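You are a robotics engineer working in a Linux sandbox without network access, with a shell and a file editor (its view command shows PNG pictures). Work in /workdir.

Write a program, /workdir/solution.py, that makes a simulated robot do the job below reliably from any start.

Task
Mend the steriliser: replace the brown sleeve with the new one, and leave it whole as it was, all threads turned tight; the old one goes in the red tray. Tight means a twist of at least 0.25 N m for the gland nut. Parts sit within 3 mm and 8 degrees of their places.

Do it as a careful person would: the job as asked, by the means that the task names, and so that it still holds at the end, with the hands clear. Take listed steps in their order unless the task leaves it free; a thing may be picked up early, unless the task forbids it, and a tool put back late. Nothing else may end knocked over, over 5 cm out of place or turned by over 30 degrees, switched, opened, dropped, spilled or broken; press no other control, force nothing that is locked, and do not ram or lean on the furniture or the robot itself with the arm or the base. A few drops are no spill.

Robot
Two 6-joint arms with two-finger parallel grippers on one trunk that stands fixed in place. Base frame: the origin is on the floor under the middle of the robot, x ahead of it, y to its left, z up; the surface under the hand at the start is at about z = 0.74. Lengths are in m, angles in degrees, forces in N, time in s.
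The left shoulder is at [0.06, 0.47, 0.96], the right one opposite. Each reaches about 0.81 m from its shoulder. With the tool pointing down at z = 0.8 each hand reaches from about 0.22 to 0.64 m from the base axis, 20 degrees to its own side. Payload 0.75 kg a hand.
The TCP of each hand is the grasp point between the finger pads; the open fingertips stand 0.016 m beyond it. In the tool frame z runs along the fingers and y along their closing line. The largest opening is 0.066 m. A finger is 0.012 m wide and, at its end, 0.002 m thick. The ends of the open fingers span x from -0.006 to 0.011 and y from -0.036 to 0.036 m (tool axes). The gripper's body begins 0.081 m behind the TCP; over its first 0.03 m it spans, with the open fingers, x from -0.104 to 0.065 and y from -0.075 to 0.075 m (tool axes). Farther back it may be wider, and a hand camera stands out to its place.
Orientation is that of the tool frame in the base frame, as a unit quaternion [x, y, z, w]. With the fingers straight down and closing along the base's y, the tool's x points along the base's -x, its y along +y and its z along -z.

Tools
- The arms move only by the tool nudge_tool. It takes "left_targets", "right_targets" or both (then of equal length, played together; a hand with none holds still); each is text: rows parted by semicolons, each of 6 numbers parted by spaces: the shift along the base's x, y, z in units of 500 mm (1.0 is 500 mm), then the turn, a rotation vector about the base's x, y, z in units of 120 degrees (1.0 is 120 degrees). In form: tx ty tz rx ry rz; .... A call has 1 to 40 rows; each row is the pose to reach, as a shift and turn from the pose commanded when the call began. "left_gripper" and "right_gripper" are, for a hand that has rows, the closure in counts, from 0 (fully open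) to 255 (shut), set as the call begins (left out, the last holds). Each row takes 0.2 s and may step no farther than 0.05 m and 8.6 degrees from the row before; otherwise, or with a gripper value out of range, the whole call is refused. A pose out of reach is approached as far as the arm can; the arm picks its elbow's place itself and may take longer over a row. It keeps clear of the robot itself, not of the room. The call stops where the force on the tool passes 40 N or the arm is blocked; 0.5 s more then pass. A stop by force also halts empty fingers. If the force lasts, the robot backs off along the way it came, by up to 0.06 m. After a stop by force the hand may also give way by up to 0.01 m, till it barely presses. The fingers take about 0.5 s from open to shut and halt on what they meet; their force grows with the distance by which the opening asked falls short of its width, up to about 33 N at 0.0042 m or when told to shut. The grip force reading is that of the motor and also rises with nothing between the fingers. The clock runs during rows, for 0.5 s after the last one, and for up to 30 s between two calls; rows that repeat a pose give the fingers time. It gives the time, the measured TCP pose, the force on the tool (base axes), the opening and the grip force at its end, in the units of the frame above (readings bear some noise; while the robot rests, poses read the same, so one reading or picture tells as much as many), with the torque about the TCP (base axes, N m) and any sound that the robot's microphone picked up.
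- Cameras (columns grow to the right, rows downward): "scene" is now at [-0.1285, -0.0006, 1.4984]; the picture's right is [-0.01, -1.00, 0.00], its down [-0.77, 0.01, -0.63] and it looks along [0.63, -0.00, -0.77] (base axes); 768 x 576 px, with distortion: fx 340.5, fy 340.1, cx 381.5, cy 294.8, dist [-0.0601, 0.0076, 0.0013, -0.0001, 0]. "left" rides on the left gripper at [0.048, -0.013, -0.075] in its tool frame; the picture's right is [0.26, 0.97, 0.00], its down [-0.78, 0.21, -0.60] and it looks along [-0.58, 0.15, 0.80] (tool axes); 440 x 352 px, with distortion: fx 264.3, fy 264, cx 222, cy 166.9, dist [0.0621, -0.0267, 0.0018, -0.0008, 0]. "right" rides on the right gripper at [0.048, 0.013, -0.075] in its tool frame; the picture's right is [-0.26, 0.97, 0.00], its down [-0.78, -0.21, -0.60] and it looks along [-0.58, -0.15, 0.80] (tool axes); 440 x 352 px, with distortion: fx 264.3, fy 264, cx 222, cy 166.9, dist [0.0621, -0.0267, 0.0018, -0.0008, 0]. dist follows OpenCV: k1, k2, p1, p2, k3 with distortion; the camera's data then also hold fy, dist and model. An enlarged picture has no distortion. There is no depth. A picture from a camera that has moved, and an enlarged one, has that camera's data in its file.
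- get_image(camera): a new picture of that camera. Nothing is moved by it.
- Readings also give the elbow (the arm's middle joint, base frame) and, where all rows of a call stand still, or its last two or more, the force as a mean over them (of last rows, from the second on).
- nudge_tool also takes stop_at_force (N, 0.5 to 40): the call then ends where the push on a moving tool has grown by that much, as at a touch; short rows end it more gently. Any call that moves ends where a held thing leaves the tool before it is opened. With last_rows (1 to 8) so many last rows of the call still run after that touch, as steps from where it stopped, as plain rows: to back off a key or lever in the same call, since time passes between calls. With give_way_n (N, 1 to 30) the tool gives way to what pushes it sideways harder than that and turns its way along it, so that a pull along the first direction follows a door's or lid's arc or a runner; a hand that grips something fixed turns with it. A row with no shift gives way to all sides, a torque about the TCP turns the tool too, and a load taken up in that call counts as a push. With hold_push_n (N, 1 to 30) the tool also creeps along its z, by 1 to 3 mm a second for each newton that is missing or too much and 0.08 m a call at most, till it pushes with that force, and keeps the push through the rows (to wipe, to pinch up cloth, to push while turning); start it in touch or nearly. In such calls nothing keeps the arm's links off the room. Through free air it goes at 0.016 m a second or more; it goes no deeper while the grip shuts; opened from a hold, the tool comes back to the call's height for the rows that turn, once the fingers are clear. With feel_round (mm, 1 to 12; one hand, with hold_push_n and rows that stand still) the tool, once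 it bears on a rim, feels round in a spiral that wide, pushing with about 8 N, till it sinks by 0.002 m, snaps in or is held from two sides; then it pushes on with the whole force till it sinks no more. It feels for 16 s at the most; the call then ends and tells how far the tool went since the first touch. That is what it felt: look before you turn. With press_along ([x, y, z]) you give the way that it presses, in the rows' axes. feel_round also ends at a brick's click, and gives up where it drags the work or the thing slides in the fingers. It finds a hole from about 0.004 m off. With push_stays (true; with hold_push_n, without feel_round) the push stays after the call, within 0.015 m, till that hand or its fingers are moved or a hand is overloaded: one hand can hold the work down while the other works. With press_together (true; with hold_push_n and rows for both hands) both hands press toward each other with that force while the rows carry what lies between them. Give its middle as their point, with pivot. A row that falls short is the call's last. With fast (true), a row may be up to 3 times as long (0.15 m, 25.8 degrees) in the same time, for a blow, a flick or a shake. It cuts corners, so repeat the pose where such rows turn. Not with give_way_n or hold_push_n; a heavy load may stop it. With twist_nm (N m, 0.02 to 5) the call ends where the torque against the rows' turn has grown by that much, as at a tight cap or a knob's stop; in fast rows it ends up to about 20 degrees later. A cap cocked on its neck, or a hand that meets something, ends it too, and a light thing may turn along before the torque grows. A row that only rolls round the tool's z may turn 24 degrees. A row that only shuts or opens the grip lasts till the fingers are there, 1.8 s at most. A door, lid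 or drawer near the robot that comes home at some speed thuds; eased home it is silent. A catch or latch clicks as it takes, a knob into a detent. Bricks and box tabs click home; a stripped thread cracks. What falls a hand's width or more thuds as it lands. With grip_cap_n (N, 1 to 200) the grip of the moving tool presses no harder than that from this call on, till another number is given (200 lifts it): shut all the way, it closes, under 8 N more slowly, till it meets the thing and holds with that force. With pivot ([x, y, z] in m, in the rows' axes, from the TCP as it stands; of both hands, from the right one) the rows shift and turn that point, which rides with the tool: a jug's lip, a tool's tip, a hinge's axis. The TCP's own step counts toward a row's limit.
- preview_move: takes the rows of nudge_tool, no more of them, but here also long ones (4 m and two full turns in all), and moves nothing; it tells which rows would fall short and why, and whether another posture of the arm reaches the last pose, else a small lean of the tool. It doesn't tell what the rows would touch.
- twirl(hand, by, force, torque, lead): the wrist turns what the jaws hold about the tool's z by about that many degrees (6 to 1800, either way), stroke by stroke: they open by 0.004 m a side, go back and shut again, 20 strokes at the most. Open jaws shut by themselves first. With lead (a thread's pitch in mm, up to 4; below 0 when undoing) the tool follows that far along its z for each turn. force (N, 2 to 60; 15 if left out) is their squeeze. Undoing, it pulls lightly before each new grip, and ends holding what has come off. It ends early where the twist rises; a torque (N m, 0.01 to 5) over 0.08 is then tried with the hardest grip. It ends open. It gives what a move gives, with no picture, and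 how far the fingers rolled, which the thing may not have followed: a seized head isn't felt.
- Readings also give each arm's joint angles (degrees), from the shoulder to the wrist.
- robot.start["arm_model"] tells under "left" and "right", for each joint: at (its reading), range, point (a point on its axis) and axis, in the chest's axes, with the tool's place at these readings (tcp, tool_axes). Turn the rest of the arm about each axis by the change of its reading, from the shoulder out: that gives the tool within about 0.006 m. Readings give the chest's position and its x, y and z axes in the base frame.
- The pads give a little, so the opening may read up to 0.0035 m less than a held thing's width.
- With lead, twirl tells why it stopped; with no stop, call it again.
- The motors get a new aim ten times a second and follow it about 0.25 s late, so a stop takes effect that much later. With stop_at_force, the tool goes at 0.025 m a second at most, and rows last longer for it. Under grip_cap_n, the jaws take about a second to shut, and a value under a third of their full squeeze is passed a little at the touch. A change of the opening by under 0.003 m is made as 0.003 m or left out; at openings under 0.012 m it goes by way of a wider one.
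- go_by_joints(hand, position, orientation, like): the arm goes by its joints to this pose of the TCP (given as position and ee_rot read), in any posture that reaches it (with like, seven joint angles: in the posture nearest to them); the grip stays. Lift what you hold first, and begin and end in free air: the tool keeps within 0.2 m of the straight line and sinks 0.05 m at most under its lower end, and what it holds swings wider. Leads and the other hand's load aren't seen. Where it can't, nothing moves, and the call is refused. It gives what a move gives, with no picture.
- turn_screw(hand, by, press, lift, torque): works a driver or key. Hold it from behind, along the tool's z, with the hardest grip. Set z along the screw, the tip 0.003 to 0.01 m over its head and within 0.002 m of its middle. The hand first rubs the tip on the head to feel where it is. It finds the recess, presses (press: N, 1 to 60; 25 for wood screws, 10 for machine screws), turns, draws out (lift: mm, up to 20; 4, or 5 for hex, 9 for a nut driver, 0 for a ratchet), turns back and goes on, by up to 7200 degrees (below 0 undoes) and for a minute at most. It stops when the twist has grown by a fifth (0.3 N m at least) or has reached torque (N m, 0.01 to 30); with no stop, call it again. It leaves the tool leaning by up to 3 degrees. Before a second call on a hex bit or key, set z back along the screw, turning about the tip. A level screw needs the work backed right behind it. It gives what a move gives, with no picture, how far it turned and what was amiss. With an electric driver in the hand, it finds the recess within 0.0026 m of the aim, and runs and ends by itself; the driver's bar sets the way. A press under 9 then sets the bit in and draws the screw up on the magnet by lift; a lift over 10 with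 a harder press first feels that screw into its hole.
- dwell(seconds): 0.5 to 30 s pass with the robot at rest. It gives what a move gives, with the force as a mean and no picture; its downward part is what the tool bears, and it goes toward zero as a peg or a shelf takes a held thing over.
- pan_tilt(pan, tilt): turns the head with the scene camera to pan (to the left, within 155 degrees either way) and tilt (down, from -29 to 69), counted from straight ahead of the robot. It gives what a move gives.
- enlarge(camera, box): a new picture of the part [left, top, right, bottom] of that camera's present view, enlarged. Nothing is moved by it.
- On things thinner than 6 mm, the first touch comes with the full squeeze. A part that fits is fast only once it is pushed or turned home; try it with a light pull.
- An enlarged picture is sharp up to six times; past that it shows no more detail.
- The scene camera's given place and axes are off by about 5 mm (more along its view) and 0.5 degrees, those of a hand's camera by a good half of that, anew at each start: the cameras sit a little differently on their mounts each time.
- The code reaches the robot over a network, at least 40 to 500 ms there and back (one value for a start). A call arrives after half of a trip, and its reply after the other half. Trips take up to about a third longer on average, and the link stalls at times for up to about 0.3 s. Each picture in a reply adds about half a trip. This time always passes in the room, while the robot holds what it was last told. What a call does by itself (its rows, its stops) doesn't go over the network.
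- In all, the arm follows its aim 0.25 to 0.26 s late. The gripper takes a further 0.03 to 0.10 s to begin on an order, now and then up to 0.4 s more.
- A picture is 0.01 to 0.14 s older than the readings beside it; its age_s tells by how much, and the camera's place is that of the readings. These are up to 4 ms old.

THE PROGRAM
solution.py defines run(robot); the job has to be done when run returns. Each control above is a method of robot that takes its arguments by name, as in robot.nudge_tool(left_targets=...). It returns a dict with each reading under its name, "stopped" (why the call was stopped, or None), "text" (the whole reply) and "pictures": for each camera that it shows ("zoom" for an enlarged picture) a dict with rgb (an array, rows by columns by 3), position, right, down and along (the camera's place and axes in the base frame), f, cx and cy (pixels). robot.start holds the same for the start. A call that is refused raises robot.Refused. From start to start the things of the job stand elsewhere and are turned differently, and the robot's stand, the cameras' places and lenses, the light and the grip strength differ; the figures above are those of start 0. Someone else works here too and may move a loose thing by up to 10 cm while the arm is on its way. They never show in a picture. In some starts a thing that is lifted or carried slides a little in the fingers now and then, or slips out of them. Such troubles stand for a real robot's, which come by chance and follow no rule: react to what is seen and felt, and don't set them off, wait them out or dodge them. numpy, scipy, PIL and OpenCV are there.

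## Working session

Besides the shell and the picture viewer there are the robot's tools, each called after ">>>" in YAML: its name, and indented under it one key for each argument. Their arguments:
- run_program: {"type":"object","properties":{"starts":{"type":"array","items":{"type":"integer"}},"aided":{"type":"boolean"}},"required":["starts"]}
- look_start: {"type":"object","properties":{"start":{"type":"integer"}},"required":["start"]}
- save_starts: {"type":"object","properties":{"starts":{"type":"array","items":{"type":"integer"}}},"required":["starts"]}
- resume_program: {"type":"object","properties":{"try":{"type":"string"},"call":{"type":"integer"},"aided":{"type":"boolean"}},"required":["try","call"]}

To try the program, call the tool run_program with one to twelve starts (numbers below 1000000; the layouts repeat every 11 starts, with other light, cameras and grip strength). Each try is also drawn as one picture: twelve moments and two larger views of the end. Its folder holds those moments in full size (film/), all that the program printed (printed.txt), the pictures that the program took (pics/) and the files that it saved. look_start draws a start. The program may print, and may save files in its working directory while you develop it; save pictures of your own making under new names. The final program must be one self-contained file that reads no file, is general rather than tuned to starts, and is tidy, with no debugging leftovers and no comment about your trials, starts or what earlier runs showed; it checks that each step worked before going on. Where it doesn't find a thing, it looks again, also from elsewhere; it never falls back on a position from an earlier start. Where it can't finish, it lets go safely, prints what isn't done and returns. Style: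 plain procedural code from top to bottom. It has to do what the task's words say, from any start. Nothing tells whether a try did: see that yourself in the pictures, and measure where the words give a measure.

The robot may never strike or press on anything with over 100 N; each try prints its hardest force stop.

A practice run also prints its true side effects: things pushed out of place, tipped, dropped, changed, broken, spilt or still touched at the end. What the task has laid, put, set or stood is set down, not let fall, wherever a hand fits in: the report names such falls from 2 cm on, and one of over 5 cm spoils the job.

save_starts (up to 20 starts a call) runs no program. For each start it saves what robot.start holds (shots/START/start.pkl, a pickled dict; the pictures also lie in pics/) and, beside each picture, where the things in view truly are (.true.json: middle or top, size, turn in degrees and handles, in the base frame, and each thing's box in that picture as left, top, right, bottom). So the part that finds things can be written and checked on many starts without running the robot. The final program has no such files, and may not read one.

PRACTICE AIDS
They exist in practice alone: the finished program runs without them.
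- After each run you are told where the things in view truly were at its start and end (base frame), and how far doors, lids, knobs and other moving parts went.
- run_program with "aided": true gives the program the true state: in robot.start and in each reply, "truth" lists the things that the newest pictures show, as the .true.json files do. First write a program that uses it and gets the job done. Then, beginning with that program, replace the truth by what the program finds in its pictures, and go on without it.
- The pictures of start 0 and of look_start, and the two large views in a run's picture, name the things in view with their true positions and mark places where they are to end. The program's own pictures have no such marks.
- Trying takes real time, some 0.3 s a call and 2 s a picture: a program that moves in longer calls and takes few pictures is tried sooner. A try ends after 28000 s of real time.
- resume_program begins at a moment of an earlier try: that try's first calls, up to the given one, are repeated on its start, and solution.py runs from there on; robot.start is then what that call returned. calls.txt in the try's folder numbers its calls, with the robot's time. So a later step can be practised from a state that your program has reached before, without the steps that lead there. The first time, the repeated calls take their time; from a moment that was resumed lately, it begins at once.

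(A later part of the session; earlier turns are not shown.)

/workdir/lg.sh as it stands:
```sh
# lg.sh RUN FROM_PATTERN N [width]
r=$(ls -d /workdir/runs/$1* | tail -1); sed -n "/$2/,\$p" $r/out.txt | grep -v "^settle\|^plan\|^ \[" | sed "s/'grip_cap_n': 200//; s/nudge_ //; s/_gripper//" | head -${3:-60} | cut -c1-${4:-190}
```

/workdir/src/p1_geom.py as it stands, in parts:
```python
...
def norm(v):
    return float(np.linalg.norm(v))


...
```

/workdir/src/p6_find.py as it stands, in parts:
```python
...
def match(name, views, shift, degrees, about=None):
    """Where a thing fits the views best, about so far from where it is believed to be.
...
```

```bash
cd /workdir && sh lg.sh 030_start37 "===== nut chamber" 140 125 | grep "^screw\|twist_nm\|^lower\|^match chamber\|255" | sed "s/{'twist_nm': 0.12}//" | cut -c1-112; echo;  sh lg.sh 030_start33 "===== nut chamber" 140 125 | grep -B9 -A1 "^screw 11" | cut -c1-125
```

```text
match chamber [290] 0.76 moved [ 0.   -0.01  0.01  0.    0.   -0.01] 
  #303 t533 l {'left': 255, } p [-156.9   87.5   16.9] F [-1.1, 2.3, 1.3] Tz -0.01 o 0.0446 33.1
match chamber [308] 0.8 moved [ 0.02 -0.06  0.02  0.    0.    0.06] ERR [0.2 0.7 0.6] tilt 0.0/0
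match chamber [311] 0.53 moved [ 0.02  0.61 -1.1   0.03 -0.02 -0.  ] ERR [ 0.2  1.3 -0.6] tilt 0.0/0
match chamber [317] 0.53 moved [ 0.11  0.06 -0.37  0.04 -0.01 -0.  ] ERR [0.3 0.7 0.2] tilt 0.1/0
match chamber [322] 0.53 moved [ 0.12  0.01 -0.33  0.04 -0.02  0.  ] ERR [0.3 0.7 0.2] tilt 0.1/0
lower -0.2808
  #333 t582 l {'left': 255, } p [ -0.2   0.5 162.1] F [-3.9, 4.6, -2.4] Tz 0.01 o 0.0443 32.9
  #335 t587 l  p [ -0.1   0.3 161.6] F [-1.7, -0.4, -2.0] Tz 0.01 o 0.0443 32.9
  #336 t591 l  p [ -0.7   0.8 161. ] F [2.1, -3.5, 2.5] Tz 0.01 o 0.0443 33.1
  #337 t592 l  p [ -0.6   1.  160.4] F [2.1, -2.8, 0.0] Tz 0.03 o 0.0443 33.1
screw 319.6442 [0.03]
  #344 t604 l {'left': 255, } p [ -1.   -0.2 159.8] F [4.1, -4.6, 1.9] Tz 0.0 o 0.0443 32.8
  #346 t609 l  p [ -0.6  -0.3 158.6] F [6.5, -6.1, 10.3] Tz 0.04 o 0.0443 33.2
  #347 t613 l  p [ -1.   -0.3 157.9] F [-1.0, 0.7, 1.6] Tz 0.06 o 0.0443 33.2
  #348 t614 l  p [ -0.9  -0.3 157.8] F [1.8, -3.0, 6.6] Tz 0.06 o 0.0443 33.0
screw 639.0337 [0.06]
  #358 t630 l {'left': 255, } p [ -0.8  -1.  156.1] F [-4.2, 6.0, -1.0] Tz 0.03 o 0.0443 32.9
  #360 t636 l  p [ -1.1   0.2 155.1] F [1.5, -0.6, 10.6] Tz 0.05 o 0.0443 33.3
  #361 t640 l  p [ -0.   -0.6 154. ] F [2.0, -1.7, 10.3] Tz 0.07 o 0.0443 32.8
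  #362 t641 l  p [ -0.2  -0.8 154. ] F [-3.3, 4.0, 2.2] Tz 0.03 o 0.0443 33.3
screw 958.3858 [0.03]
  #371 t655 l {'left': 255, } p [ -0.8  -0.2 156.6] F [-2.2, 2.1, -0.5] Tz -0.06 o 0.0446 33.1
  #373 t661 l  p [ -0.5  -0.3 155.6] F [-6.0, 5.0, 2.1] Tz 0.08 o 0.0446 32.7
  #374 t665 l  p [ -0.8  -0.2 154.9] F [-1.1, -0.7, 7.1] Tz 0.08 o 0.0446 32.8
  #375 t666 l  p [ -0.8  -0.1 154.7] F [-0.8, -0.4, 6.0] Tz 0.04 o 0.0446 32.8
screw 1277.9562 [0.04]
  #381 t676 l {'left': 255, } p [ -0.8   0.1 154.9] F [-3.6, 3.4, 1.0] Tz -0.08 o 0.0446 32.8
  #383 t682 l  p [ -0.2  -0.6 153.8] F [0.4, -0.9, 4.3] Tz -0.22 o 0.0446 33.3 stopped in row 17 (left hand
screw 1422.3885 [0.0, 0.24, 0.33, 0.4]
match chamber [393] 0.73 moved [-0.79  1.95  0.01  0.    0.   -2.36] 
match chamber [398] 0.74 moved [ 0.21 -0.08  0.01  0.    0.   -0.01] 

  #378 t776 r {'right': 255, } p [  0.7   0.1 155.8] F [2.2, -0.3, 0.0] Tz 0.07 o 0.0442 30.1
  #379 t778 r  p [  0.8   0.  155.7] F [7.5, 7.7, 5.8] Tz -0.05 o 0.0442 29.4
  #380 t785 r {'twist_nm': 0.12} p [ -2.4  -0.9 154.9] F [-1.8, 0.1, 1.3] Tz 0.08 o 0.0442 30.3
  #381 t787 r {'twist_nm': 0.12} p [ -3.6   1.7 154.5] F [-1.3, -1.9, 0.3] Tz -0.25 o 0.0442 29.8 stopped in row 7 (right han
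  #382 t788 go_by_ r  p [ -3.5   1.6 154.5] F [6.4, 6.9, 6.0] Tz 0.09 o 0.0442 29.6
  #383 t789 r  p [ -3.6   1.8 154.5] F [3.8, 3.6, 5.7] Tz 0.31 o 0.0442 29.3
  #384 t790 r  p [ -3.7   1.9 154.4] F [4.6, 4.3, 0.7] Tz 0.35 o 0.0442 29.7
  #385 t792 r  p [ -4.3   1.5 154.5] F [-0.5, -1.4, -0.2] Tz 0.32 o 0.0442 30.2
  #386 t793 r  p [ -4.1   1.6 154.4] F [-2.2, -2.4, -0.7] Tz 0.52 o 0.0442 30.0
screw 1155.3158 [0.09, 0.31, 0.35, 0.32, 0.52]
  #387 t794 r  p [ -4.2   1.6 154.5] F [-7.3, -9.6, -2.4] Tz 0.0 o 0.0442 29.8
```

```bash
cd /workdir && python3 - <<'E'
import glob,re,numpy as np
for d in sorted(glob.glob('runs/030*')):
    if d.endswith(('34','42')): continue
    out=[]; step=''
    for l in open(d+'/out.txt'):
        if l.startswith('====='): step=l[6:].strip()
        m=re.match(r'match (.*) \[(\d+), (\d+)\] (\S+) moved \[(.*?)\]',l)
        if m and step:
            x=np.array(m.group(5).split(),float)
            if np.linalg.norm(x[:3])>4.5 or np.linalg.norm(x[3:])>3.5 or float(m.group(4))<.45: out.append('%s#%s %s %s'%(step[:3]+step.split()[-1][0],m.group(2),m.group(4),x.round().astype(int)))
    print(d[-2:],*out,sep=' | ')
E
```

```text
33 | oldt#233 0.67 [-1  1  7  0  2 -1]
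35 | lamc#370 0.77 [-4 -4  0 -1  2  0]
36 | cova#66 0.62 [ 1  0  0 -3 -4  0] | cova#69 0.74 [-1  1 -1  5  4  0] | oldt#236 0.6 [-3  2 10  0  3 -1] | newc#268 0.75 [ 5  2  0  0 -1  0] | newc#273 0.67 [-4  3  1  0  1  0] | lamc#410 0.76 [-5 -4  0 -1  2  0]
37 | lamc#411 0.74 [-4 -3 -1 -1  2  0]
38
39
40 | lamc#380 0.84 [-5 -3  0  0  2  0]
41 | oldt#239 0.41 [ 2  1 -4  0  0  0]
43 | lamc#397 0.88 [-8  0  0  0  4  0]
```

```bash
cd /workdir && ls && wc -l src/*.py && cat build.py && cat src/p1_geom.py src/p2_shapes.py
```

```text
bak
boxpnp.py
build.py
dev
last.sh
lg.sh
mont.py
pics
pics.sh
runs
shots
solution.py
src
src_old1
src_old2
start0
vm.py
   55 src/dbg.py
  221 src/p1_geom.py
  257 src/p2_shapes.py
  188 src/p3_vision.py
  212 src/p4_motion.py
  166 src/p5_survey.py
  254 src/p6_find.py
  337 src/p7_handle.py
   99 src/p8_job.py
 1789 total
import sys,glob,pickle,zlib,base64,re
# build.py [main.py [checkpoint.pkl]] | build.py final
parts=''.join(open(f).read() for f in sorted(glob.glob('/workdir/src/p[0-9]*.py')))
if sys.argv[1]=='final':
    out=''.join(l for l in parts.splitlines(True) if '#dbg' not in l)
else:
    out=parts+open('/workdir/src/dbg.py').read()
    if len(sys.argv)>2:
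        st,calls,C=pickle.load(open(sys.argv[2],'rb'))
        for k in st:
            if isinstance(k,tuple) and k[0]=='lens' and hasattr(st[k]['rgb'],'shape'): st[k]['rgb']=st[k]['rgb'].shape
        out+='\nBLOB=%r\n'%base64.b64encode(zlib.compress(pickle.dumps((st,calls,C)))).decode(); print('resume at call',calls)
    out+='\n'+open(sys.argv[1]).read()
open('/workdir/solution.py','w').write(out); compile(out,'s','exec')
"""Replace the sleeve of a UV steriliser with two camera-guided arms.

All poses are 4x4 matrices in the board frame: the origin lies on the work
board under the steriliser's axis, x points away from the robot, z points up.
"""
from functools import lru_cache
from itertools import product

import cv2
import numpy as np
from scipy.optimize import least_squares
from scipy.spatial import ConvexHull
from scipy.spatial.transform import Rotation

HANDS = ("left", "right")
JOINTS = [0, 1, 3, 4, 5, 6]
UP = np.array([0.0, 0.0, 1.0])
LEVER = np.array([1, 1, 1, 0.15, 0.15, 0.15])     # weighs turns against shifts
BOARD_HEIGHT = 0.75

S = {}      # all that the program has measured so far


class Trouble(Exception):
    """A step did not work or did not check out."""


# ------------------------------------------------------------------ geometry

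def unit(v):
    return v / np.maximum(np.linalg.norm(v, axis=-1, keepdims=True), 1e-12)


def norm(v):
    return float(np.linalg.norm(v))


def rot(vector):
    return cv2.Rodrigues(np.asarray(vector, float))[0]


def rotvec(R):
    return Rotation.from_matrix(R[:3, :3]).as_rotvec()


def pose(p=(0, 0, 0), R=None):
    T = np.eye(4)
    T[:3, 3] = p
    if R is not None:
        T[:3, :3] = R
    return T


def small(x):
    """The pose made of a shift x[:3] and a rotation vector x[3:]."""
    return pose(x[:3], rot(x[3:6]))


def inv(T):
    return pose(-T[:3, :3].T @ T[:3, 3], T[:3, :3].T)


def carry(T, points):
    return np.asarray(points) @ T[:3, :3].T + T[:3, 3]


def raised(T, height):
    return pose((0, 0, height)) @ T


def backed(T, distance):
    return T @ pose((0, 0, -distance))


def spun(T, degrees):
    return T @ pose(R=rot(UP * np.radians(degrees)))


def gap(A, B):
    """Shift and rotation vector, in the outer frame, that lead from A to B."""
    return np.r_[B[:3, 3] - A[:3, 3], rotvec(B[:3, :3] @ A[:3, :3].T)]


def between(A, B, share):
    g = gap(A, B) * share
    return pose(A[:3, 3] + g[:3], rot(g[3:]) @ A[:3, :3])


def squared_up(R):
    u, _, vt = np.linalg.svd(np.asarray(R, float))
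    return u @ vt


def pointing(yaw, pitch, roll=0.0):
    """Tool axes: pitch 0 points down, pitch 90 points level along yaw."""
    lean = Rotation.from_euler("ZY", [yaw, -pitch], degrees=True).as_matrix()
    return lean @ np.diag([-1.0, 1.0, -1.0]) @ rot(UP * np.radians(roll))


def swing(a, b):
    """The shortest rotation that takes direction a to direction b."""
    axis = np.cross(a, b)
    return rot(unit(axis) * np.arctan2(norm(axis), np.dot(a, b)))


def laid_along(T, P):
    """Pose P, turned about its own axis so as to differ least from T."""
    return pose(P[:3, 3], swing(T[:3, 2], P[:3, 2]) @ T[:3, :3])


def tilt(T):
    return float(np.degrees(np.arccos(np.clip(T[2, 2], -1, 1))))


def heading(v):
    return float(np.degrees(np.arctan2(v[1], v[0])))


# ---------------------------------------------------------------- kinematics

def read_arm_models(start):
    chest = pose(start["chest position"], squared_up(np.array(start["chest axes"]).T))
    for hand in HANDS:
        m = start["arm_model"][hand]
        S[hand] = dict(
            zero=np.radians(np.array(m["at"])[JOINTS]),
            limits=np.radians(np.array(m["range"])[JOINTS]),
            points=carry(chest, np.array(m["point"])[JOINTS]),
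            axes=unit(np.array(m["axis"])[JOINTS]) @ chest[:3, :3].T,
            tool=chest @ pose(m["tcp"], squared_up(np.array(m["tool_axes"]).T)),
            offsets=np.zeros(6), mount=np.zeros(6), stand=np.zeros(6),
            slack=np.radians([0.13, 1.0, 0.35, 0.05, 0.08, 0.1]), sag=np.zeros(6))
        S[hand]["sense"] = -np.sign(S[hand]["axes"][5] @ S[hand]["tool"][:3, 2])
    take_reading(start)
    for hand in HANDS:
        S[hand]["aim"] = joints(hand)


def chain(hand, q):
    """Tool pose (base frame) and Jacobian for joint angles q."""
    arm = S[hand]
    T, axes, points = np.eye(4), [], []
    for axis, point, angle in zip(arm["axes"], arm["points"], q - arm["zero"]):
        axes.append(T[:3, :3] @ axis)
        points.append(carry(T, point))
        R = rot(axis * angle)
        T = T @ pose(point - R @ point, R)
    T = T @ arm["tool"]
    axes = np.array(axes)
    return T, np.vstack([np.cross(axes, T[:3, 3] - np.array(points)).T, axes.T])


def take_reading(reply):
    """Note a reply; the joint angles are sharpened by the finer reading of the tool."""
    S["reading"] = reply
    for hand in HANDS:
        q = np.radians(np.array(reply[hand + "_joint angles"])[JOINTS])
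        read = pose(reply[hand + "_position"], Rotation.from_quat(reply[hand + "_ee_rot"]).as_matrix())
        T, J = chain(hand, q)
        J, error = J * LEVER[:, None], gap(T, read) * LEVER
        S[hand].update(q=q + np.linalg.solve(J.T @ J + np.eye(6) * 3e-4, J.T @ error), read=read)


def joints(hand):
    return S[hand]["q"]


def footing(hand):
    """The base frame as this arm's calibration places it."""
    return small(S[hand]["stand"]) @ S["board"]


def true_pose(hand, q):
    return footing(hand) @ chain(hand, q + S[hand]["offsets"])[0]


def tool(hand):
    return true_pose(hand, joints(hand))


def solve(hand, target, q):
    """Joint readings near q that put the tool truly at target, or None."""
    arm = S[hand]
    goal = inv(footing(hand)) @ target
    for _ in range(40):
        T, J = chain(hand, q + arm["offsets"])
        error, J = gap(T, goal) * LEVER, J * LEVER[:, None]
        if norm(error) < 2e-5:
            low, high = (arm["limits"] + np.radians([3, -3])).T
            bent = min(q[2], q[2] + arm["offsets"][2]) > np.radians(17)
            return q if bent and (q > low).all() and (q < high).all() else None
        step = np.linalg.solve(J.T @ J + np.eye(6) * 2e-6, J.T @ error)
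        q = q + step * min(1.0, 0.35 / np.abs(step).max())
    return None


def posture(hand, target):
    """The posture with the elbow up and the wrist bent forward that reaches target, or None."""
    arm = S[hand]
    goal = inv(footing(hand)) @ target
    wrist = goal[:3, 3] - 0.2 * goal[:3, 2]
    if norm(wrist - arm["points"][1]) > 0.615:
        return None
    waist = np.radians(heading(wrist - arm["points"][1])) * np.sign(arm["axes"][0][2])
    q = np.array([waist, 0.2, 1.4, 0.0, 0.0, 0.0])
    axes = chain(hand, q)[1][3:].T
    along = np.sign(axes[3] @ chain(hand, q)[0][:3, 2]) * axes[3]
    bend = np.cross(along, goal[:3, 2])
    q[4] = np.arctan2(norm(bend), along @ goal[:3, 2])
    q[3] = np.arctan2(np.cross(axes[4], bend) @ axes[3], axes[4] @ bend)
    T, J = chain(hand, q)
    q[5] = gap(T, goal)[3:] @ J[3:, 5]
    return solve(hand, target, q)


def shoulder(hand):
    return carry(S["board"], S[hand]["points"][1])


def reach_heading(hand, point):
    return heading(np.asarray(point) - shoulder(hand))


# -------------------------------------------------------------------- shapes
# A shape lists solid drums (x, y, radius, low, high), circles (x, y, radius,
# height), drums whose outline shows, rings (x, y, radius, height, thickness),
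# straight edges and convex solids. A part's origin is the middle of its foot.

def shape_of(**lists):
    return dict(dict(drums=[], circles=[], outlines=[], rings=[], lines=[], hulls=[]), **lists)


def turned(drums, circles=(), outlines=None, rings=(), at=(0.0, 0.0)):
    lists = dict(drums=drums, circles=circles, outlines=drums if outlines is None else outlines, rings=rings)
    return shape_of(**{key: [at + item for item in items] for key, items in lists.items()})


def faces(corners):
    return np.unique(ConvexHull(np.array(corners)).equations.round(7), axis=0)


def box(xs, ys, zs):
    return [[x, y, z] for x in xs for y in ys for z in zs]


def block(x, half_x, half_y, low, high, corner):
    lines = []
    for s in (1, -1):
        lines.append(([x + s * half_x, corner - half_y, high], [x + s * half_x, half_y - corner, high]))
        lines.append(([x - half_x + corner, s * half_y, high], [x + half_x - corner, s * half_y, high]))
    return shape_of(lines=lines, hulls=[faces(box((x - half_x, x + half_x), (-half_y, half_y), (low, high)))])


def joined(*shapes):
    return {key: sum((s[key] for s in shapes), []) for key in shapes[0]}


LAMP_CUP = (-0.075, 0.175)
TRAY_OFFSET = (-0.030, -0.195)
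TABLE = -0.01
TRAY_FLOOR = 0.004
PLINTH = (0.19, 0.83)       # how far forward and how high the robot's own stand reaches (base frame)

SLEEVE = turned([(0.0065, 0, 0.005), (0.0115, 0.005, 0.146)], [(0.0065, 0), (0.0115, 0.005), (0.0115, 0.146)],
                [(0.0115, 0.006, 0.124), (0.0115, 0.132, 0.145)], [(0.0135, 0.128, 0.0022)])
SHAPES = {
    "board": joined(
        block(-0.045, 0.1495, 0.2495, TABLE, 0.0, 0.015),
        turned([(0.018, 0, 0.059)], [(0.018, 0), (0.0117, 0.059)], at=LAMP_CUP),
        turned([(0.018, 0, 0.059)], [(0.018, 0), (0.0118, 0.059)], at=(0.015, 0.150)),
        turned([(0.018, 0, 0.016)], outlines=[], at=(0.0, -0.11)),
        turned([(0.018, 0, 0.016)], outlines=[], at=(-0.08, -0.11))),
    "chamber": joined(
        block(0, 0.0492, 0.0643, 0.0, 0.0112, 0.004),
        turned([(0.025, 0.012, 0.124), (0.018, 0.124, 0.143)],
               [(0.025, 0.012), (0.025, 0.124), (0.018, 0.128), (0.0172, 0.145), (0.014, 0.145), (0.0125, 0.143)],
               [(0.025, 0.016, 0.122), (0.018, 0.129, 0.143)]),
        turned([(0.008, 0.1, 0.11)], outlines=[], at=(0.0, 0.043))),
    "tray": dict(block(0, 0.0992, 0.0443, 0.0, 0.029, 0.01), hulls=[]),
    "old sleeve": SLEEVE,
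    "new sleeve": SLEEVE,
    "nut": turned([(0.0226, 0, 0.017), (0.0167, 0.017, 0.025)], [(0.0226, 0), (0.0226, 0.017), (0.0128, 0.026)]),
    "lamp": turned([(0.0075, 0.003, 0.132), (0.014, 0.132, 0.148)],
                   [(0.0045, 0), (0.0075, 0.003), (0.0075, 0.010), (0.014, 0.1325), (0.0135, 0.148)]),
    "cover": turned([(0.021, 0, 0.031)], [(0.021, 0), (0.019, 0.033)]),
}
# Height of each part's foot when it is fitted to the chamber.
SEATS = {"old sleeve": 0.019, "new sleeve": 0.019, "nut": 0.137, "lamp": 0.033, "cover": 0.154}
# Greatest radius and length of each part.
SIZES = {"old sleeve": (0.0155, 0.146), "new sleeve": (0.0155, 0.146), "nut": (0.0225, 0.026),
         "lamp": (0.014, 0.148), "cover": (0.021, 0.033), "chamber": (0.065, 0.187), "tray": (0.11, 0.03)}
IN_CUP = pose(LAMP_CUP + (0.0,))
# How each part is held: its width, the opening beforehand, the height of the pads on it,
# how far beyond the TCP that is, and the angles between fingers and axis, the best first.
SLEEVE_GRIP = dict(width=0.0215, open=0.05, height=0.143, depth=0.007, angles=(40, 30, 50, 60, 75, 90))
GRIPS = {"old sleeve": SLEEVE_GRIP, "new sleeve": SLEEVE_GRIP,
         "lamp": dict(width=0.0266, open=0.05, height=0.140, depth=0.009, angles=(40, 30, 50, 60, 75, 90)),
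         "nut": dict(width=0.044, open=0.064, height=0.0115, depth=0.006, angles=(0, 20, 35)),
         "cover": dict(width=0.0405, open=0.064, height=0.017, depth=0.005, angles=(10, 0, 20, 35))}


def finger_corners(opening):
    return [[[x, s * (opening / 2 + y), z] for z, xs, ys in (
        (0.016, (-0.006, 0.007), (0, 0.003)), (-0.040, (-0.033, 0.029), (0.012, 0.034)),
        (-0.081, (-0.022, 0.022), (0, 0.034))) for x in xs for y in ys] for s in (1, -1)]


# Corner points (tool frame) of the gripper's body, its bracket, its camera and the wrist.
BODY = [box((-0.04, 0.04), (-0.075, 0.075), (-0.081, -0.15)), box((-0.104, 0), (-0.04, 0.04), (-0.081, -0.14)),
        box((0, 0.068), (-0.04, 0.04), (-0.062, -0.12)), box((-0.045, 0.045), (-0.045, 0.045), (-0.15, -0.25))]
BODY_HULLS = [faces(corners) for corners in BODY]
HAND_SKIN = np.vstack([np.random.default_rng(0).dirichlet([0.15] * len(corners), 80) @ corners
                       for corners in BODY + finger_corners(0.05)])


@lru_cache(None)
def finger_hulls(opening):
    return [faces(corners) for corners in finger_corners(max(opening, 0.0))]


def hidden(points, eye, shape):
    """Which points the shape's solids hide from the eye (all in its frame)."""
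    sight = eye - points
    out = np.zeros(len(points), bool)
    skin = 0.0003
    for x, y, radius, low, high in shape["drums"]:
        p, d = points[:, :2] - (x, y), sight[:, :2]
        a, b = (d * d).sum(1) + 1e-15, (p * d).sum(1)
        square = b * b - a * ((p * p).sum(1) - (radius - skin) ** 2)
        root = np.sqrt(np.maximum(square, 0))
        ends = (np.array([[low + skin], [high - skin]]) - points[:, 2]) / (sight[:, 2] + 1e-12)
        enter = np.maximum(np.maximum((-b - root) / a, ends.min(0)), 0)
        leave = np.minimum(np.minimum((-b + root) / a, ends.max(0)), 1)
        out |= (square > 0) & (enter < leave)
    for planes in shape["hulls"]:
        slope = sight @ planes[:, :3].T + 1e-12
        cut = -(points @ planes[:, :3].T + planes[:, 3] + skin) / slope
        out |= np.where(slope < 0, cut, 0).max(1).clip(0) < np.where(slope > 0, cut, 1).min(1).clip(max=1)
    return out


def line_points(a, b, spacing):
    a, b = np.array(a), np.array(b)
    n = int(np.clip(norm(b - a) / spacing, 2, 60))
    return a + (b - a) * (np.arange(n)[:, None] + 0.5) / n, np.tile(unit(b - a), (n, 1))


def circle_points(x, y, radius, height, spacing):
    t = np.linspace(0, 2 * np.pi, int(np.clip(7 * radius / spacing, 12, 90)), endpoint=False)
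    return np.c_[x + radius * np.cos(t), y + radius * np.sin(t), 0 * t + height], np.c_[-np.sin(t), np.cos(t), 0 * t]


def edges(shape, eye, spacing):
    """Points on the shape's edges that the eye sees, and the edges' directions."""
    found = [line_points(a, b, spacing) for a, b in shape["lines"]]
    found += [circle_points(*circle, spacing) for circle in shape["circles"]]
    for x, y, radius, low, high in shape["outlines"]:
        to_eye = np.r_[eye[:2] - (x, y), 0]
        k = min(radius / max(norm(to_eye), 1e-6), 0.99)
        for s in (1, -1):
            foot = radius * (k * unit(to_eye) + s * np.sqrt(1 - k * k) * np.cross(UP, unit(to_eye))) + (x, y, 0)
            found.append(line_points(foot + UP * low, foot + UP * high, spacing))
    for x, y, radius, height, thickness in shape["rings"]:
        points, tangents = circle_points(x, y, radius, height, spacing)
        across = thickness * unit(np.cross(tangents, eye - points))
        found += [(points + across, tangents), (points - across, tangents)]
    points, tangents = (np.vstack(column) for column in zip(*found))
    seen = ~hidden(points, eye, shape)
    return points[seen], tangents[seen]


def skin_points(shape):
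    """Points all over what stands out of a shape."""
    found = [line_points(a, b, 0.008) for a, b in shape["lines"] if a[2] > 0]
    for x, y, radius, low, high in shape["drums"]:
        heights = np.linspace(low, high, int((high - low) / 0.012) + 2)
        found += [circle_points(x, y, radius, z, 0.008) for z in heights] + [circle_points(x, y, 0.005, high, 1)]
    return np.vstack([points for points, _ in found])


SKINS = {name: skin_points(shape) for name, shape in SHAPES.items()}


# ------------------------------------------------------------ where things are
# Each known thing rides on a parent: a hand, another thing, or the room (None).

def frame(name):
    if name is None:
        return np.eye(4)
    if name in HANDS:
        return tool(name)
    parent, P = S["things"][name]
    return frame(parent) @ P


def note(name, parent, T):
    S["things"][name] = (parent, inv(frame(parent)) @ T)


def seat(name):
    return frame("chamber") @ pose(UP * SEATS[name])


def mislay(name):
    """A part has left the fingers: it may have dropped into the chamber or the cup."""
    foot = frame(name)[:3, 3]
    del S["things"][name]
    for parent, P in (("chamber", seat(name)), ("board", IN_CUP)):
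        if norm((foot - P[:3, 3])[:2]) < 0.025:
            note(name, parent, P)


def parent_of(name):
    return S["things"][name][0] if name in S["things"] else "unknown"


def riders(name):
    return [rider for rider, (parent, _) in S["things"].items() if parent == name]


def family(name):
    return [name] + [member for rider in riders(name) for member in family(rider)]


def other(hand):
    return HANDS[1 - HANDS.index(hand)]


def load(hand):
    """The name of what the hand holds, or None."""
    return next(iter(riders(hand)), None)


def at_rest(but=()):
    return [name for name in S["things"] if name not in but and parent_of(name) not in HANDS]


def placed(names, origin=None):
    return [(SHAPES[name], inv(frame(origin)) @ frame(name)) for name in names]


def obstacles(but=(), hands=()):
    return np.vstack([carry(frame(name), SKINS[name]) for name in at_rest(but)]
                     + [carry(tool(hand), HAND_SKIN) for hand in hands]
                     + [carry(frame(name), SKINS[name]) for hand in hands for name in riders(hand)])


def ends(name, P=None):
    return carry(frame(name) if P is None else P, [(0, 0, 0), (0, 0, SIZES[name][1])])


def ground(points):
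    """Height of the surface under these points."""
    points = np.asarray(points, float)
    height = np.full(points.shape[:-1], TABLE)
    for name, middle, half, top in (("board", (-0.045, 0), (0.15, 0.25), 0.0),
                                    ("tray", (0, 0), (0.1, 0.045), TRAY_FLOOR),
                                    ("chamber", (0, 0), (0.05, 0.065), 0.012)):
        P = frame(name)
        height = np.where((np.abs(carry(inv(P), points)[..., :2] - middle) < half).all(-1), top + P[2, 3], height)
    return height


def hand_room(T, width, points):
    """How far a hand at T keeps off the points, the ground and the plinth; fingers may come closer."""
    local, rooms = carry(inv(T), points), []
    for hulls, corners, spare in ((finger_hulls(width), finger_corners(width), 0.012), (BODY_HULLS, BODY, 0)):
        corners = carry(T, np.vstack(corners))
        rooms += [(local @ planes[:, :3].T + planes[:, 3]).max(1).min() + spare for planes in hulls]
        rooms.append((corners[:, 2] - ground(corners)).min() + spare)
        rooms.append((carry(inv(S["board"]), corners)[:, ::2] - PLINTH).max(1).min())
    return min(rooms)


def part_room(name, P, points):
    """How far a part at P keeps off the points."""
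    (radius, length), local = SIZES[name], carry(inv(P), points)
    return np.maximum(np.hypot(*local[:, :2].T) - radius, np.abs(local[:, 2] - length / 2) - length / 2).min()
```

```bash
cd /workdir && cat src/p3_vision.py src/p4_motion.py
```

```text
# -------------------------------------------------------------------- vision

def make_view(picture, camera):
    """A picture with its lens, its true pose and the hands that may block it."""
    read = pose(picture["position"], squared_up(np.array([picture[k] for k in ("right", "down", "along")]).T))
    view = dict(camera=camera, rgb=picture["rgb"], read=read,
                focal=np.array([picture["f"], picture.get("fy", picture["f"])]),
                centre=np.array([picture["cx"], picture["cy"]]) - 0.5,
                dist=np.array(picture.get("dist", np.zeros(5)), float),
                hands=[(shape_of(hulls=finger_hulls(round(opening(h) - 0.002, 3)) + BODY_HULLS * (h != camera)), tool(h))
                       for h in HANDS])
    view["smooth"] = cv2.GaussianBlur(16 * np.sqrt(view["rgb"].astype(np.float32) + 4), (0, 0), 0.9)
    if camera == "scene":
        view["pose"] = S["board"] @ read @ S["head"]
    else:
        view["joints"] = joints(camera)
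        view["eye"] = inv(S[camera]["read"]) @ read
        view["pose"] = tool(camera) @ view["eye"] @ small(S[camera]["mount"])
    keep(view)  #dbg
    return view


def picture(camera):
    reply = S["robot"].get_image(camera=camera)
    told(reply)  #dbg
    view = make_view(reply["pictures"][camera], camera)
    S["lens", camera] = view
    return view


def lens_now(camera):
    """The camera's whole field of view from where it is now."""
    lens = dict(S["lens", camera], hands=[])
    if camera != "scene":
        lens["pose"] = tool(camera) @ lens["eye"] @ small(S[camera]["mount"])
    return lens


def close_up(camera, points, margin=0.02):
    """An enlarged picture that shows the given points."""
    lens = lens_now(camera)
    points = np.atleast_2d(points)
    pixels = project(lens, points)
    size = np.array(lens["rgb"].shape[1::-1])
    spare = margin * lens["focal"][0] / norm(points.mean(0) - lens["pose"][:3, 3])
    share = np.clip(((np.ptp(pixels, axis=0) + 2 * spare) / size).max(), 1 / 6, 0.95)
    half = share * size / 2
    middle = np.clip((pixels.min(0) + pixels.max(0)) / 2, half, size - half)
    reply = S["robot"].enlarge(camera=camera, box=[int(v) for v in np.r_[middle - half, middle + half]])
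    told(reply)  #dbg
    return make_view(reply["pictures"]["zoom"], camera)


def to_pixels(view, local):
    depth = np.maximum(local[..., 2], 1e-3)
    x, y = local[..., 0] / depth, local[..., 1] / depth
    k1, k2, p1, p2, _ = view["dist"]
    r2 = np.minimum(x * x + y * y, 2.5)
    gain = 1 + k1 * r2 + k2 * r2 * r2
    bent = np.stack([x * gain + 2 * p1 * x * y + p2 * (r2 + 2 * x * x),
                     y * gain + 2 * p2 * x * y + p1 * (r2 + 2 * y * y)], -1)
    return view["centre"] + view["focal"] * bent


def project(view, points):
    return to_pixels(view, carry(inv(view["pose"]), points))


def at_height(view, pixels, height):
    """The points at this height that the pixels show."""
    K = np.array([[view["focal"][0], 0, view["centre"][0]], [0, view["focal"][1], view["centre"][1]], [0, 0, 1]])
    xy = cv2.undistortPoints(np.array(pixels, float).reshape(-1, 1, 2), K, view["dist"])[:, 0]
    rays, eye = np.c_[xy, np.ones(len(xy))] @ view["pose"][:3, :3].T, view["pose"][:3, 3]
    points = eye + rays * ((height - eye[2]) / np.minimum(rays[:, 2], -0.01))[:, None]
    return points.reshape(np.shape(pixels)[:-1] + (3,))


def inside(view, pixels, border=3):
    return (pixels > border).all(-1) & (pixels < np.array(view["rgb"].shape[1::-1]) - 1 - border).all(-1)


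def visible_edges(view, things, T, blockers):
    """Edge points of things (shape, pose) under the common pose T that this view shows."""
    eye = view["pose"][:3, 3]
    scale = view["focal"][0] / norm(eye - (T @ things[0][1])[:3, 3])
    things = [(shape, T @ P) for shape, P in things]
    points, tangents = [], []
    for i, (shape, P) in enumerate(things):
        p, t = edges(shape, carry(inv(P), eye), max(5 / scale, 0.0008))
        p, t = carry(P, p), t @ P[:3, :3].T
        seen = inside(view, project(view, p))
        for solid, Q in things[:i] + things[i + 1:] + blockers + view["hands"]:
            seen &= ~hidden(carry(inv(Q), p), carry(inv(Q), eye), solid)
        points.append(p[seen])
        tangents.append(t[seen])
    points, tangents = np.vstack(points), np.vstack(tangents)
    pixels = project(view, points)
    along = unit(project(view, points + 2e-4 * tangents) - pixels)
    return points, pixels, np.c_[along[:, 1], -along[:, 0]], scale


def nearest_edges(view, pixels, normals, reach):
    """How far along each normal the likeliest edge lies, and how clear it is."""
    steps = np.arange(-np.ceil(2 * reach) - 1, np.ceil(2 * reach) + 2) / 2
    total = 0
    for side in (-2, 0, 2):
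        at = (pixels + side * normals[:, ::-1] * (-1, 1))[:, None] + steps[None, :, None] * normals[:, None]
        total = total + cv2.remap(view["smooth"], at.astype(np.float32), None, cv2.INTER_LINEAR,
                                  borderMode=cv2.BORDER_REPLICATE)
    slope = np.sqrt((((total[:, 2:] - total[:, :-2]) / 3) ** 2).mean(2))
    peaks = np.where((slope[:, 1:-1] >= slope[:, :-2]) & (slope[:, 1:-1] >= slope[:, 2:]), slope[:, 1:-1], 0)
    steps = steps[2:-2]
    best = np.argmax(np.sqrt(peaks) * np.exp(-(steps / reach) ** 2), 1)
    rows = np.arange(len(best))
    a, b, c = (slope[rows, best + k] for k in range(3))
    fine = np.clip(0.5 * (a - c) / np.minimum(a - 2 * b + c, -1e-6), -1, 1)
    return steps[best] + fine / 2, np.clip((peaks[rows, best] - 0.8) / 3, 0, 1)


def fit(things, views, T, prior, reaches, blockers=()):
    """Move pose T till the things' edges lie on those in the views.

    prior(T) gives residuals for what else is known; reaches are the search
    widths in metres. Returns the pose and the share of edges that were found.
    """
    share = 0.0
    for reach in reaches:
        matches = []
        for view in views:
            points, pixels, normals, scale = visible_edges(view, things, T, list(blockers))
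            if len(points) > 5:
                width = float(np.clip(reach * scale, 2.5, 40))
                shift, weight = nearest_edges(view, pixels, normals, width)
                matches.append((view, carry(inv(T), points), pixels + shift[:, None] * normals,
                                normals, weight, max(width / 5, 0.6), max(1.0, 0.0004 * scale)))
        if not matches:
            return T, 0.0

        def misses(P):
            return [((project(m[0], carry(P, m[1])) - m[2]) * m[3]).sum(1) for m in matches]

        def residuals(x):
            P = T @ small(x)
            parts = [m[4] * np.sign(r) * np.sqrt(np.log1p((r / m[5]) ** 2)) for m, r in zip(matches, misses(P))]
            return np.concatenate(parts + [prior(P)])

        T = T @ small(least_squares(residuals, np.zeros(6), x_scale=[1e-3] * 3 + [1e-2] * 3, max_nfev=15).x)
        share = np.concatenate([(np.abs(r) < m[6]) * m[4] for m, r in zip(matches, misses(T))]).mean()
    drawn(things, views, T, blockers, share)  #dbg
    return T, float(share)


def near(P, shift, degrees, about=None):
    """A prior: the pose lies about so far from P, counted in the frame about."""
    about = pose(P[:3, 3]) if about is None else about
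    spread = np.r_[np.broadcast_to(shift, 3), np.radians(np.broadcast_to(degrees, 3))]
    before, after = inv(about), inv(P) @ about
    return lambda T: gap(np.eye(4), before @ T @ after) / spread


def edge_maps(view, blur):
    """Edge strength in eight directions, above that of the surroundings."""
    dx, dy = (cv2.Sobel(view["smooth"], -1, a, b) / 8 for a, b in ((1, 0), (0, 1)))
    maps = []
    for angle in np.arange(8) * np.pi / 8:
        strength = np.minimum(np.sqrt(((dx * np.cos(angle) + dy * np.sin(angle)) ** 2).mean(2)), 6).astype(np.float32)
        maps.append(cv2.GaussianBlur(strength, (0, 0), blur) - cv2.GaussianBlur(strength, (0, 0), 5 * blur))
    return np.array(maps)


def edge_scores(view, maps, pixels, normals):
    bins = np.round(np.arctan2(normals[..., 1], normals[..., 0]) * 8 / np.pi).astype(int) % 8
    ok = inside(view, pixels)
    at = np.round(pixels * ok[..., None]).astype(int)
    return maps[bins, at[..., 1], at[..., 0]] * ok


def blobs(view, colour):
    """Middles and areas of the red or blue patches in a view, largest first."""
    rgb = cv2.GaussianBlur(view["rgb"], (0, 0), 1.0).astype(float)
    cast = np.median(rgb.reshape(-1, 3), axis=0) + 1
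    r, g, b = np.moveaxis(rgb * cast.mean() / cast, -1, 0)
    mask = (r > 1.9 * np.maximum(g, b) + 8) if colour == "red" else (b > 1.6 * r + 8) & (b > 1.15 * g)
    _, _, stats, middles = cv2.connectedComponentsWithStats(mask.astype(np.uint8))
    order = 1 + np.argsort(-stats[1:, 4])
    return [(middles[i], stats[i, 4]) for i in order if stats[i, 4] > 8]


# -------------------------------------------------------------------- motion
# The joints stick until their aim leads them by some slack. The program keeps
# count of each arm's aim and learns the slack from where the arm comes to rest.

MOST_SAG = np.radians([0.5, 3.5, 2.0, 1.0, 1.0, 1.0])


def act(control, **arguments):
    try:
        reply = getattr(S["robot"], control)(**arguments)
    except S["robot"].Refused as refusal:
        raise Trouble("%s was refused: %s" % (control, refusal))
    take_reading(reply)
    acted(control, arguments, reply)  #dbg
    return reply


def opening(hand):
    return S["reading"][hand + "_opening"]


def force(hand):
    return S["board"][:3, :3] @ np.array(S["reading"][hand + "_ft_force"])


def row_text(steps):
    return ";".join(" ".join("%.6f" % v for v in np.r_[s[:3] / 0.5, np.degrees(s[3:]) / 120]) for s in steps)


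def anchor(hand):
    """Aim the arm at the posture that it has, so that the aim is known again."""
    arm = S[hand]
    arm["aim"] = joints(hand) + arm["sag"]
    T = chain(hand, arm["aim"])[0]
    return act("go_by_joints", hand=hand, position=T[:3, 3].tolist(),
               orientation=Rotation.from_matrix(T[:3, :3]).as_quat().tolist(),
               like=np.insert(np.degrees(arm["aim"]), 2, 0).tolist())


def send(hand, aims, **options):
    """Play joint aims as rows."""
    arm = S[hand]
    aims = [arm["aim"]] + list(aims)
    dense = [chain(hand, aims[0])[0]]
    for a, b in zip(aims, aims[1:]):
        g = gap(dense[-1], chain(hand, b)[0])
        if np.array_equal(a[:5], b[:5]):
            n = int(np.degrees(abs(b[5] - a[5])) / 23) + 1
        else:
            n = int(max(norm(g[:3]) / 0.045, np.degrees(norm(g[3:])) / 8)) + 1
        dense += [chain(hand, a + (b - a) * (i + 1) / n)[0] for i in range(n)]
    arm["aim"] = aims[-1]
    while len(dense) > 1:
        count = 1
        while count < min(40, len(dense) - 1) and norm(gap(dense[0], dense[count + 1])[3:]) < 2.75:
            count += 1
        steps = [gap(dense[0], T) for T in dense[1:count + 1]]
        reply = act("nudge_tool", **{hand + "_targets": row_text(steps)}, **options)
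        if reply["stopped"] or "out of reach" in reply["text"]:
            reply = dict(reply, stopped=True)
            anchor(hand)
            break
        dense = dense[count:]
    name = load(hand)
    if name and opening(hand) < GRIPS[name]["width"] / 2:
        mislay(name)
        raise Trouble("the %s slipped out of the fingers" % name)
    return reply


def follow(hand, path, free=True, relax=True, **options):
    """Follow joint postures, leading each joint by its slack; the sag is learnt in free air."""
    arm = S[hand]
    slack, sag = arm["slack"], arm["sag"]
    lead, aims = np.clip(arm["aim"] - sag - path[0], -slack, slack), []
    for before, q in zip(path, path[1:]):
        lead = np.clip(lead + (q - before) * slack / np.radians(0.05), -slack, slack)
        if not aims:
            aims.append(path[0] + sag + lead)
        aims.append(q + sag + lead)
    if np.abs(path[-1] - path[-2]).max() > np.radians(2):
        aims.insert(-1, aims[-1] - 0.3 * (path[-1] - path[-2]))
    ease = np.array([0, 0.7, 0, 0, 0, 0]) * lead
    reply = send(hand, aims + [aims[-1]] + [aims[-1] - ease] * relax, **options)
    if free and not reply["stopped"]:
        far = np.abs(path[-1] - path[0]).max() > np.radians(10)
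        miss = np.clip(path[-1] - joints(hand), -0.025, 0.025)
        arm["sag"] = np.clip(sag + miss * (0.9 if far else 0.5), -MOST_SAG, MOST_SAG)
        if not far and abs(lead[1]) == slack[1]:
            slack[1] = np.clip(slack[1] + 0.4 * miss[1] * np.sign(lead[1]), np.radians(0.5), np.radians(1.6))
    return reply


def straight_path(hand, start, target, step):
    """Postures that take the tool from posture start straight to target, or None."""
    here = true_pose(hand, start)
    g = gap(here, target)
    n = int(max(norm(g[:3]) / step, np.degrees(norm(g[3:])) / (step * 200))) + 1
    path = [start]
    for i in range(n):
        path.append(solve(hand, between(here, target, (i + 1) / n), path[-1]))
        if path[-1] is None:
            return None
    return path


def glide(hand, target, step=0.02, **options):
    """Move the tool along a straight line, by step metres a row."""
    path = straight_path(hand, joints(hand), target, step)
    if path is None:
        raise Trouble("the %s arm cannot reach a pose that it needs" % hand)
    return follow(hand, path, **options)


def settle(hand, target, point=(0, 0, 0), within=0.0007, tries=4):
    """Correct what is left, till the given point of the tool is in its place."""
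    for _ in range(tries):
        here = tool(hand)
        miss = carry(target, point) - carry(here, point)
        say("settle", hand, miss * 1000, gap(here, target)[3:] * 57.3, np.degrees(S[hand]["sag"]), np.degrees(S[hand]["slack"][1]))  #dbg
        if norm(miss * (1, 1, 0.5)) < within and norm(gap(here, target)[3:]) < np.radians(0.8):
            break
        glide(hand, target)


def joint_path(hand, start, end):
    g = gap(true_pose(hand, start), true_pose(hand, end))
    n = int(max(norm(g[:3]) / 0.03, np.degrees(np.abs(end - start).max()) / 6)) + 1
    return [start + (end - start) * i / n for i in range(n + 1)]


def fingers(hand, width, squeeze=200):
    """Open the fingers to this width; a width of 0 shuts them with that squeeze."""
    counts = int(np.clip(255 * (1 - width / 0.066), 0, 255))
    rows = row_text([np.zeros(6)] * (7 if width == 0 else 3))
    return act("nudge_tool", **{hand + "_targets": rows, hand + "_gripper": counts}, grip_cap_n=squeeze)


def rolled(hand, q):
    """The last joint's angle in degrees, counted the way that undoes a thread."""
    return np.degrees(q[5]) * S[hand]["sense"]


def roll(hand, angles, **options):
    """Turn the last joint alone to this angle, or through these angles."""
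    arm = S[hand]
    return send(hand, [np.r_[arm["aim"][:5], angle * arm["sense"]] for angle in np.radians(np.atleast_1d(angles))],
                **options)


def strain(q):
    """How awkward a posture is: near full stretch, a straight wrist or a joint's end."""
    if q is None or q[2] < np.radians(20) or q[4] < np.radians(18):
        return np.inf
    q = np.degrees(q)
    over = np.array([42 - q[2], 38 - q[4], q[4] - 105, abs(q[3]) - 135, abs(q[5]) - 135]).clip(0) / 12
    return float(over @ over + (q[3] / 100) ** 2 + (q[5] / 150) ** 2)


def eased(hand, T, q, most=20, point=None):
    """The posture near q for pose T, leant about the point as little as the arm's reach allows."""
    point = T[:3, 3] if point is None else point
    axis = np.cross(unit((point - shoulder(hand)) * (1, 1, 0)), UP)
    for lean in range(0, most + 1, 4):
        found = solve(hand, pose(point, rot(axis * np.radians(lean))) @ pose(-point) @ T, q)
        if strain(found) < np.inf and (found[2] > np.radians(26) or lean + 4 > most):
            return found
    return None


def room_along(hand, path):
    """The room that the hand and its load have at each posture of a path."""
    points, name, rooms = obstacles(hands=[other(hand)]), load(hand), []
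    for q in path:
        T = true_pose(hand, q)
        rooms.append(hand_room(T, round(opening(hand), 3), points))
        if name:
            P = T @ S["things"][name][1]
            rooms[-1] = min(rooms[-1], part_room(name, P, points), (ends(name, P)[:, 2] - ground(ends(name, P))).min())
    return np.array(rooms)


def travel(hand, goal):
    """Go to a posture by the lowest way that keeps clear of all known things."""
    start, ways = joints(hand), []
    if np.abs(goal - start).max() < np.radians(3):
        return
    heights = (0, 0.04, 0.08, 0.13, 0.18, 0.24)
    above = [[eased(hand, raised(true_pose(hand, q), h), q, 32) if h else q for h in heights] for q in (start, goal)]
    for i, j in sorted(product(range(len(heights)), repeat=2), key=sum):
        stops = [start, above[0][i], above[1][j], goal]
        if any(q is None for q in stops):
            continue
        legs = [joint_path(hand, a, b) for a, b in zip(stops, stops[1:]) if a is not b]
        probes = [a + (b - a) * k / 3 for leg in legs for a, b in zip(leg, leg[1:]) for k in range(3)] + [goal]
        rooms, places = room_along(hand, probes), np.array([true_pose(hand, q)[:2, 3] for q in probes])
        needs = [rooms[k] - 0.004 + 0.4 * np.linalg.norm(places - places[k], axis=1) for k in (0, -1)]
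        ways.append(((rooms - np.minimum(np.minimum(*needs), 0.03)).min(), sum(legs, [])))
        if ways[-1][0] >= 0:
            break
    spare, path = max(ways, key=lambda way: way[0])
    say("travel", hand, len(ways), spare, len(path))  #dbg
    if spare < -0.02:
        raise Trouble("the %s arm has no clear way" % hand)
    if follow(hand, path)["stopped"]:
        raise Trouble("the %s arm was stopped on its way" % hand)


def rest(hand):
    travel(hand, rest_posture(hand))
```

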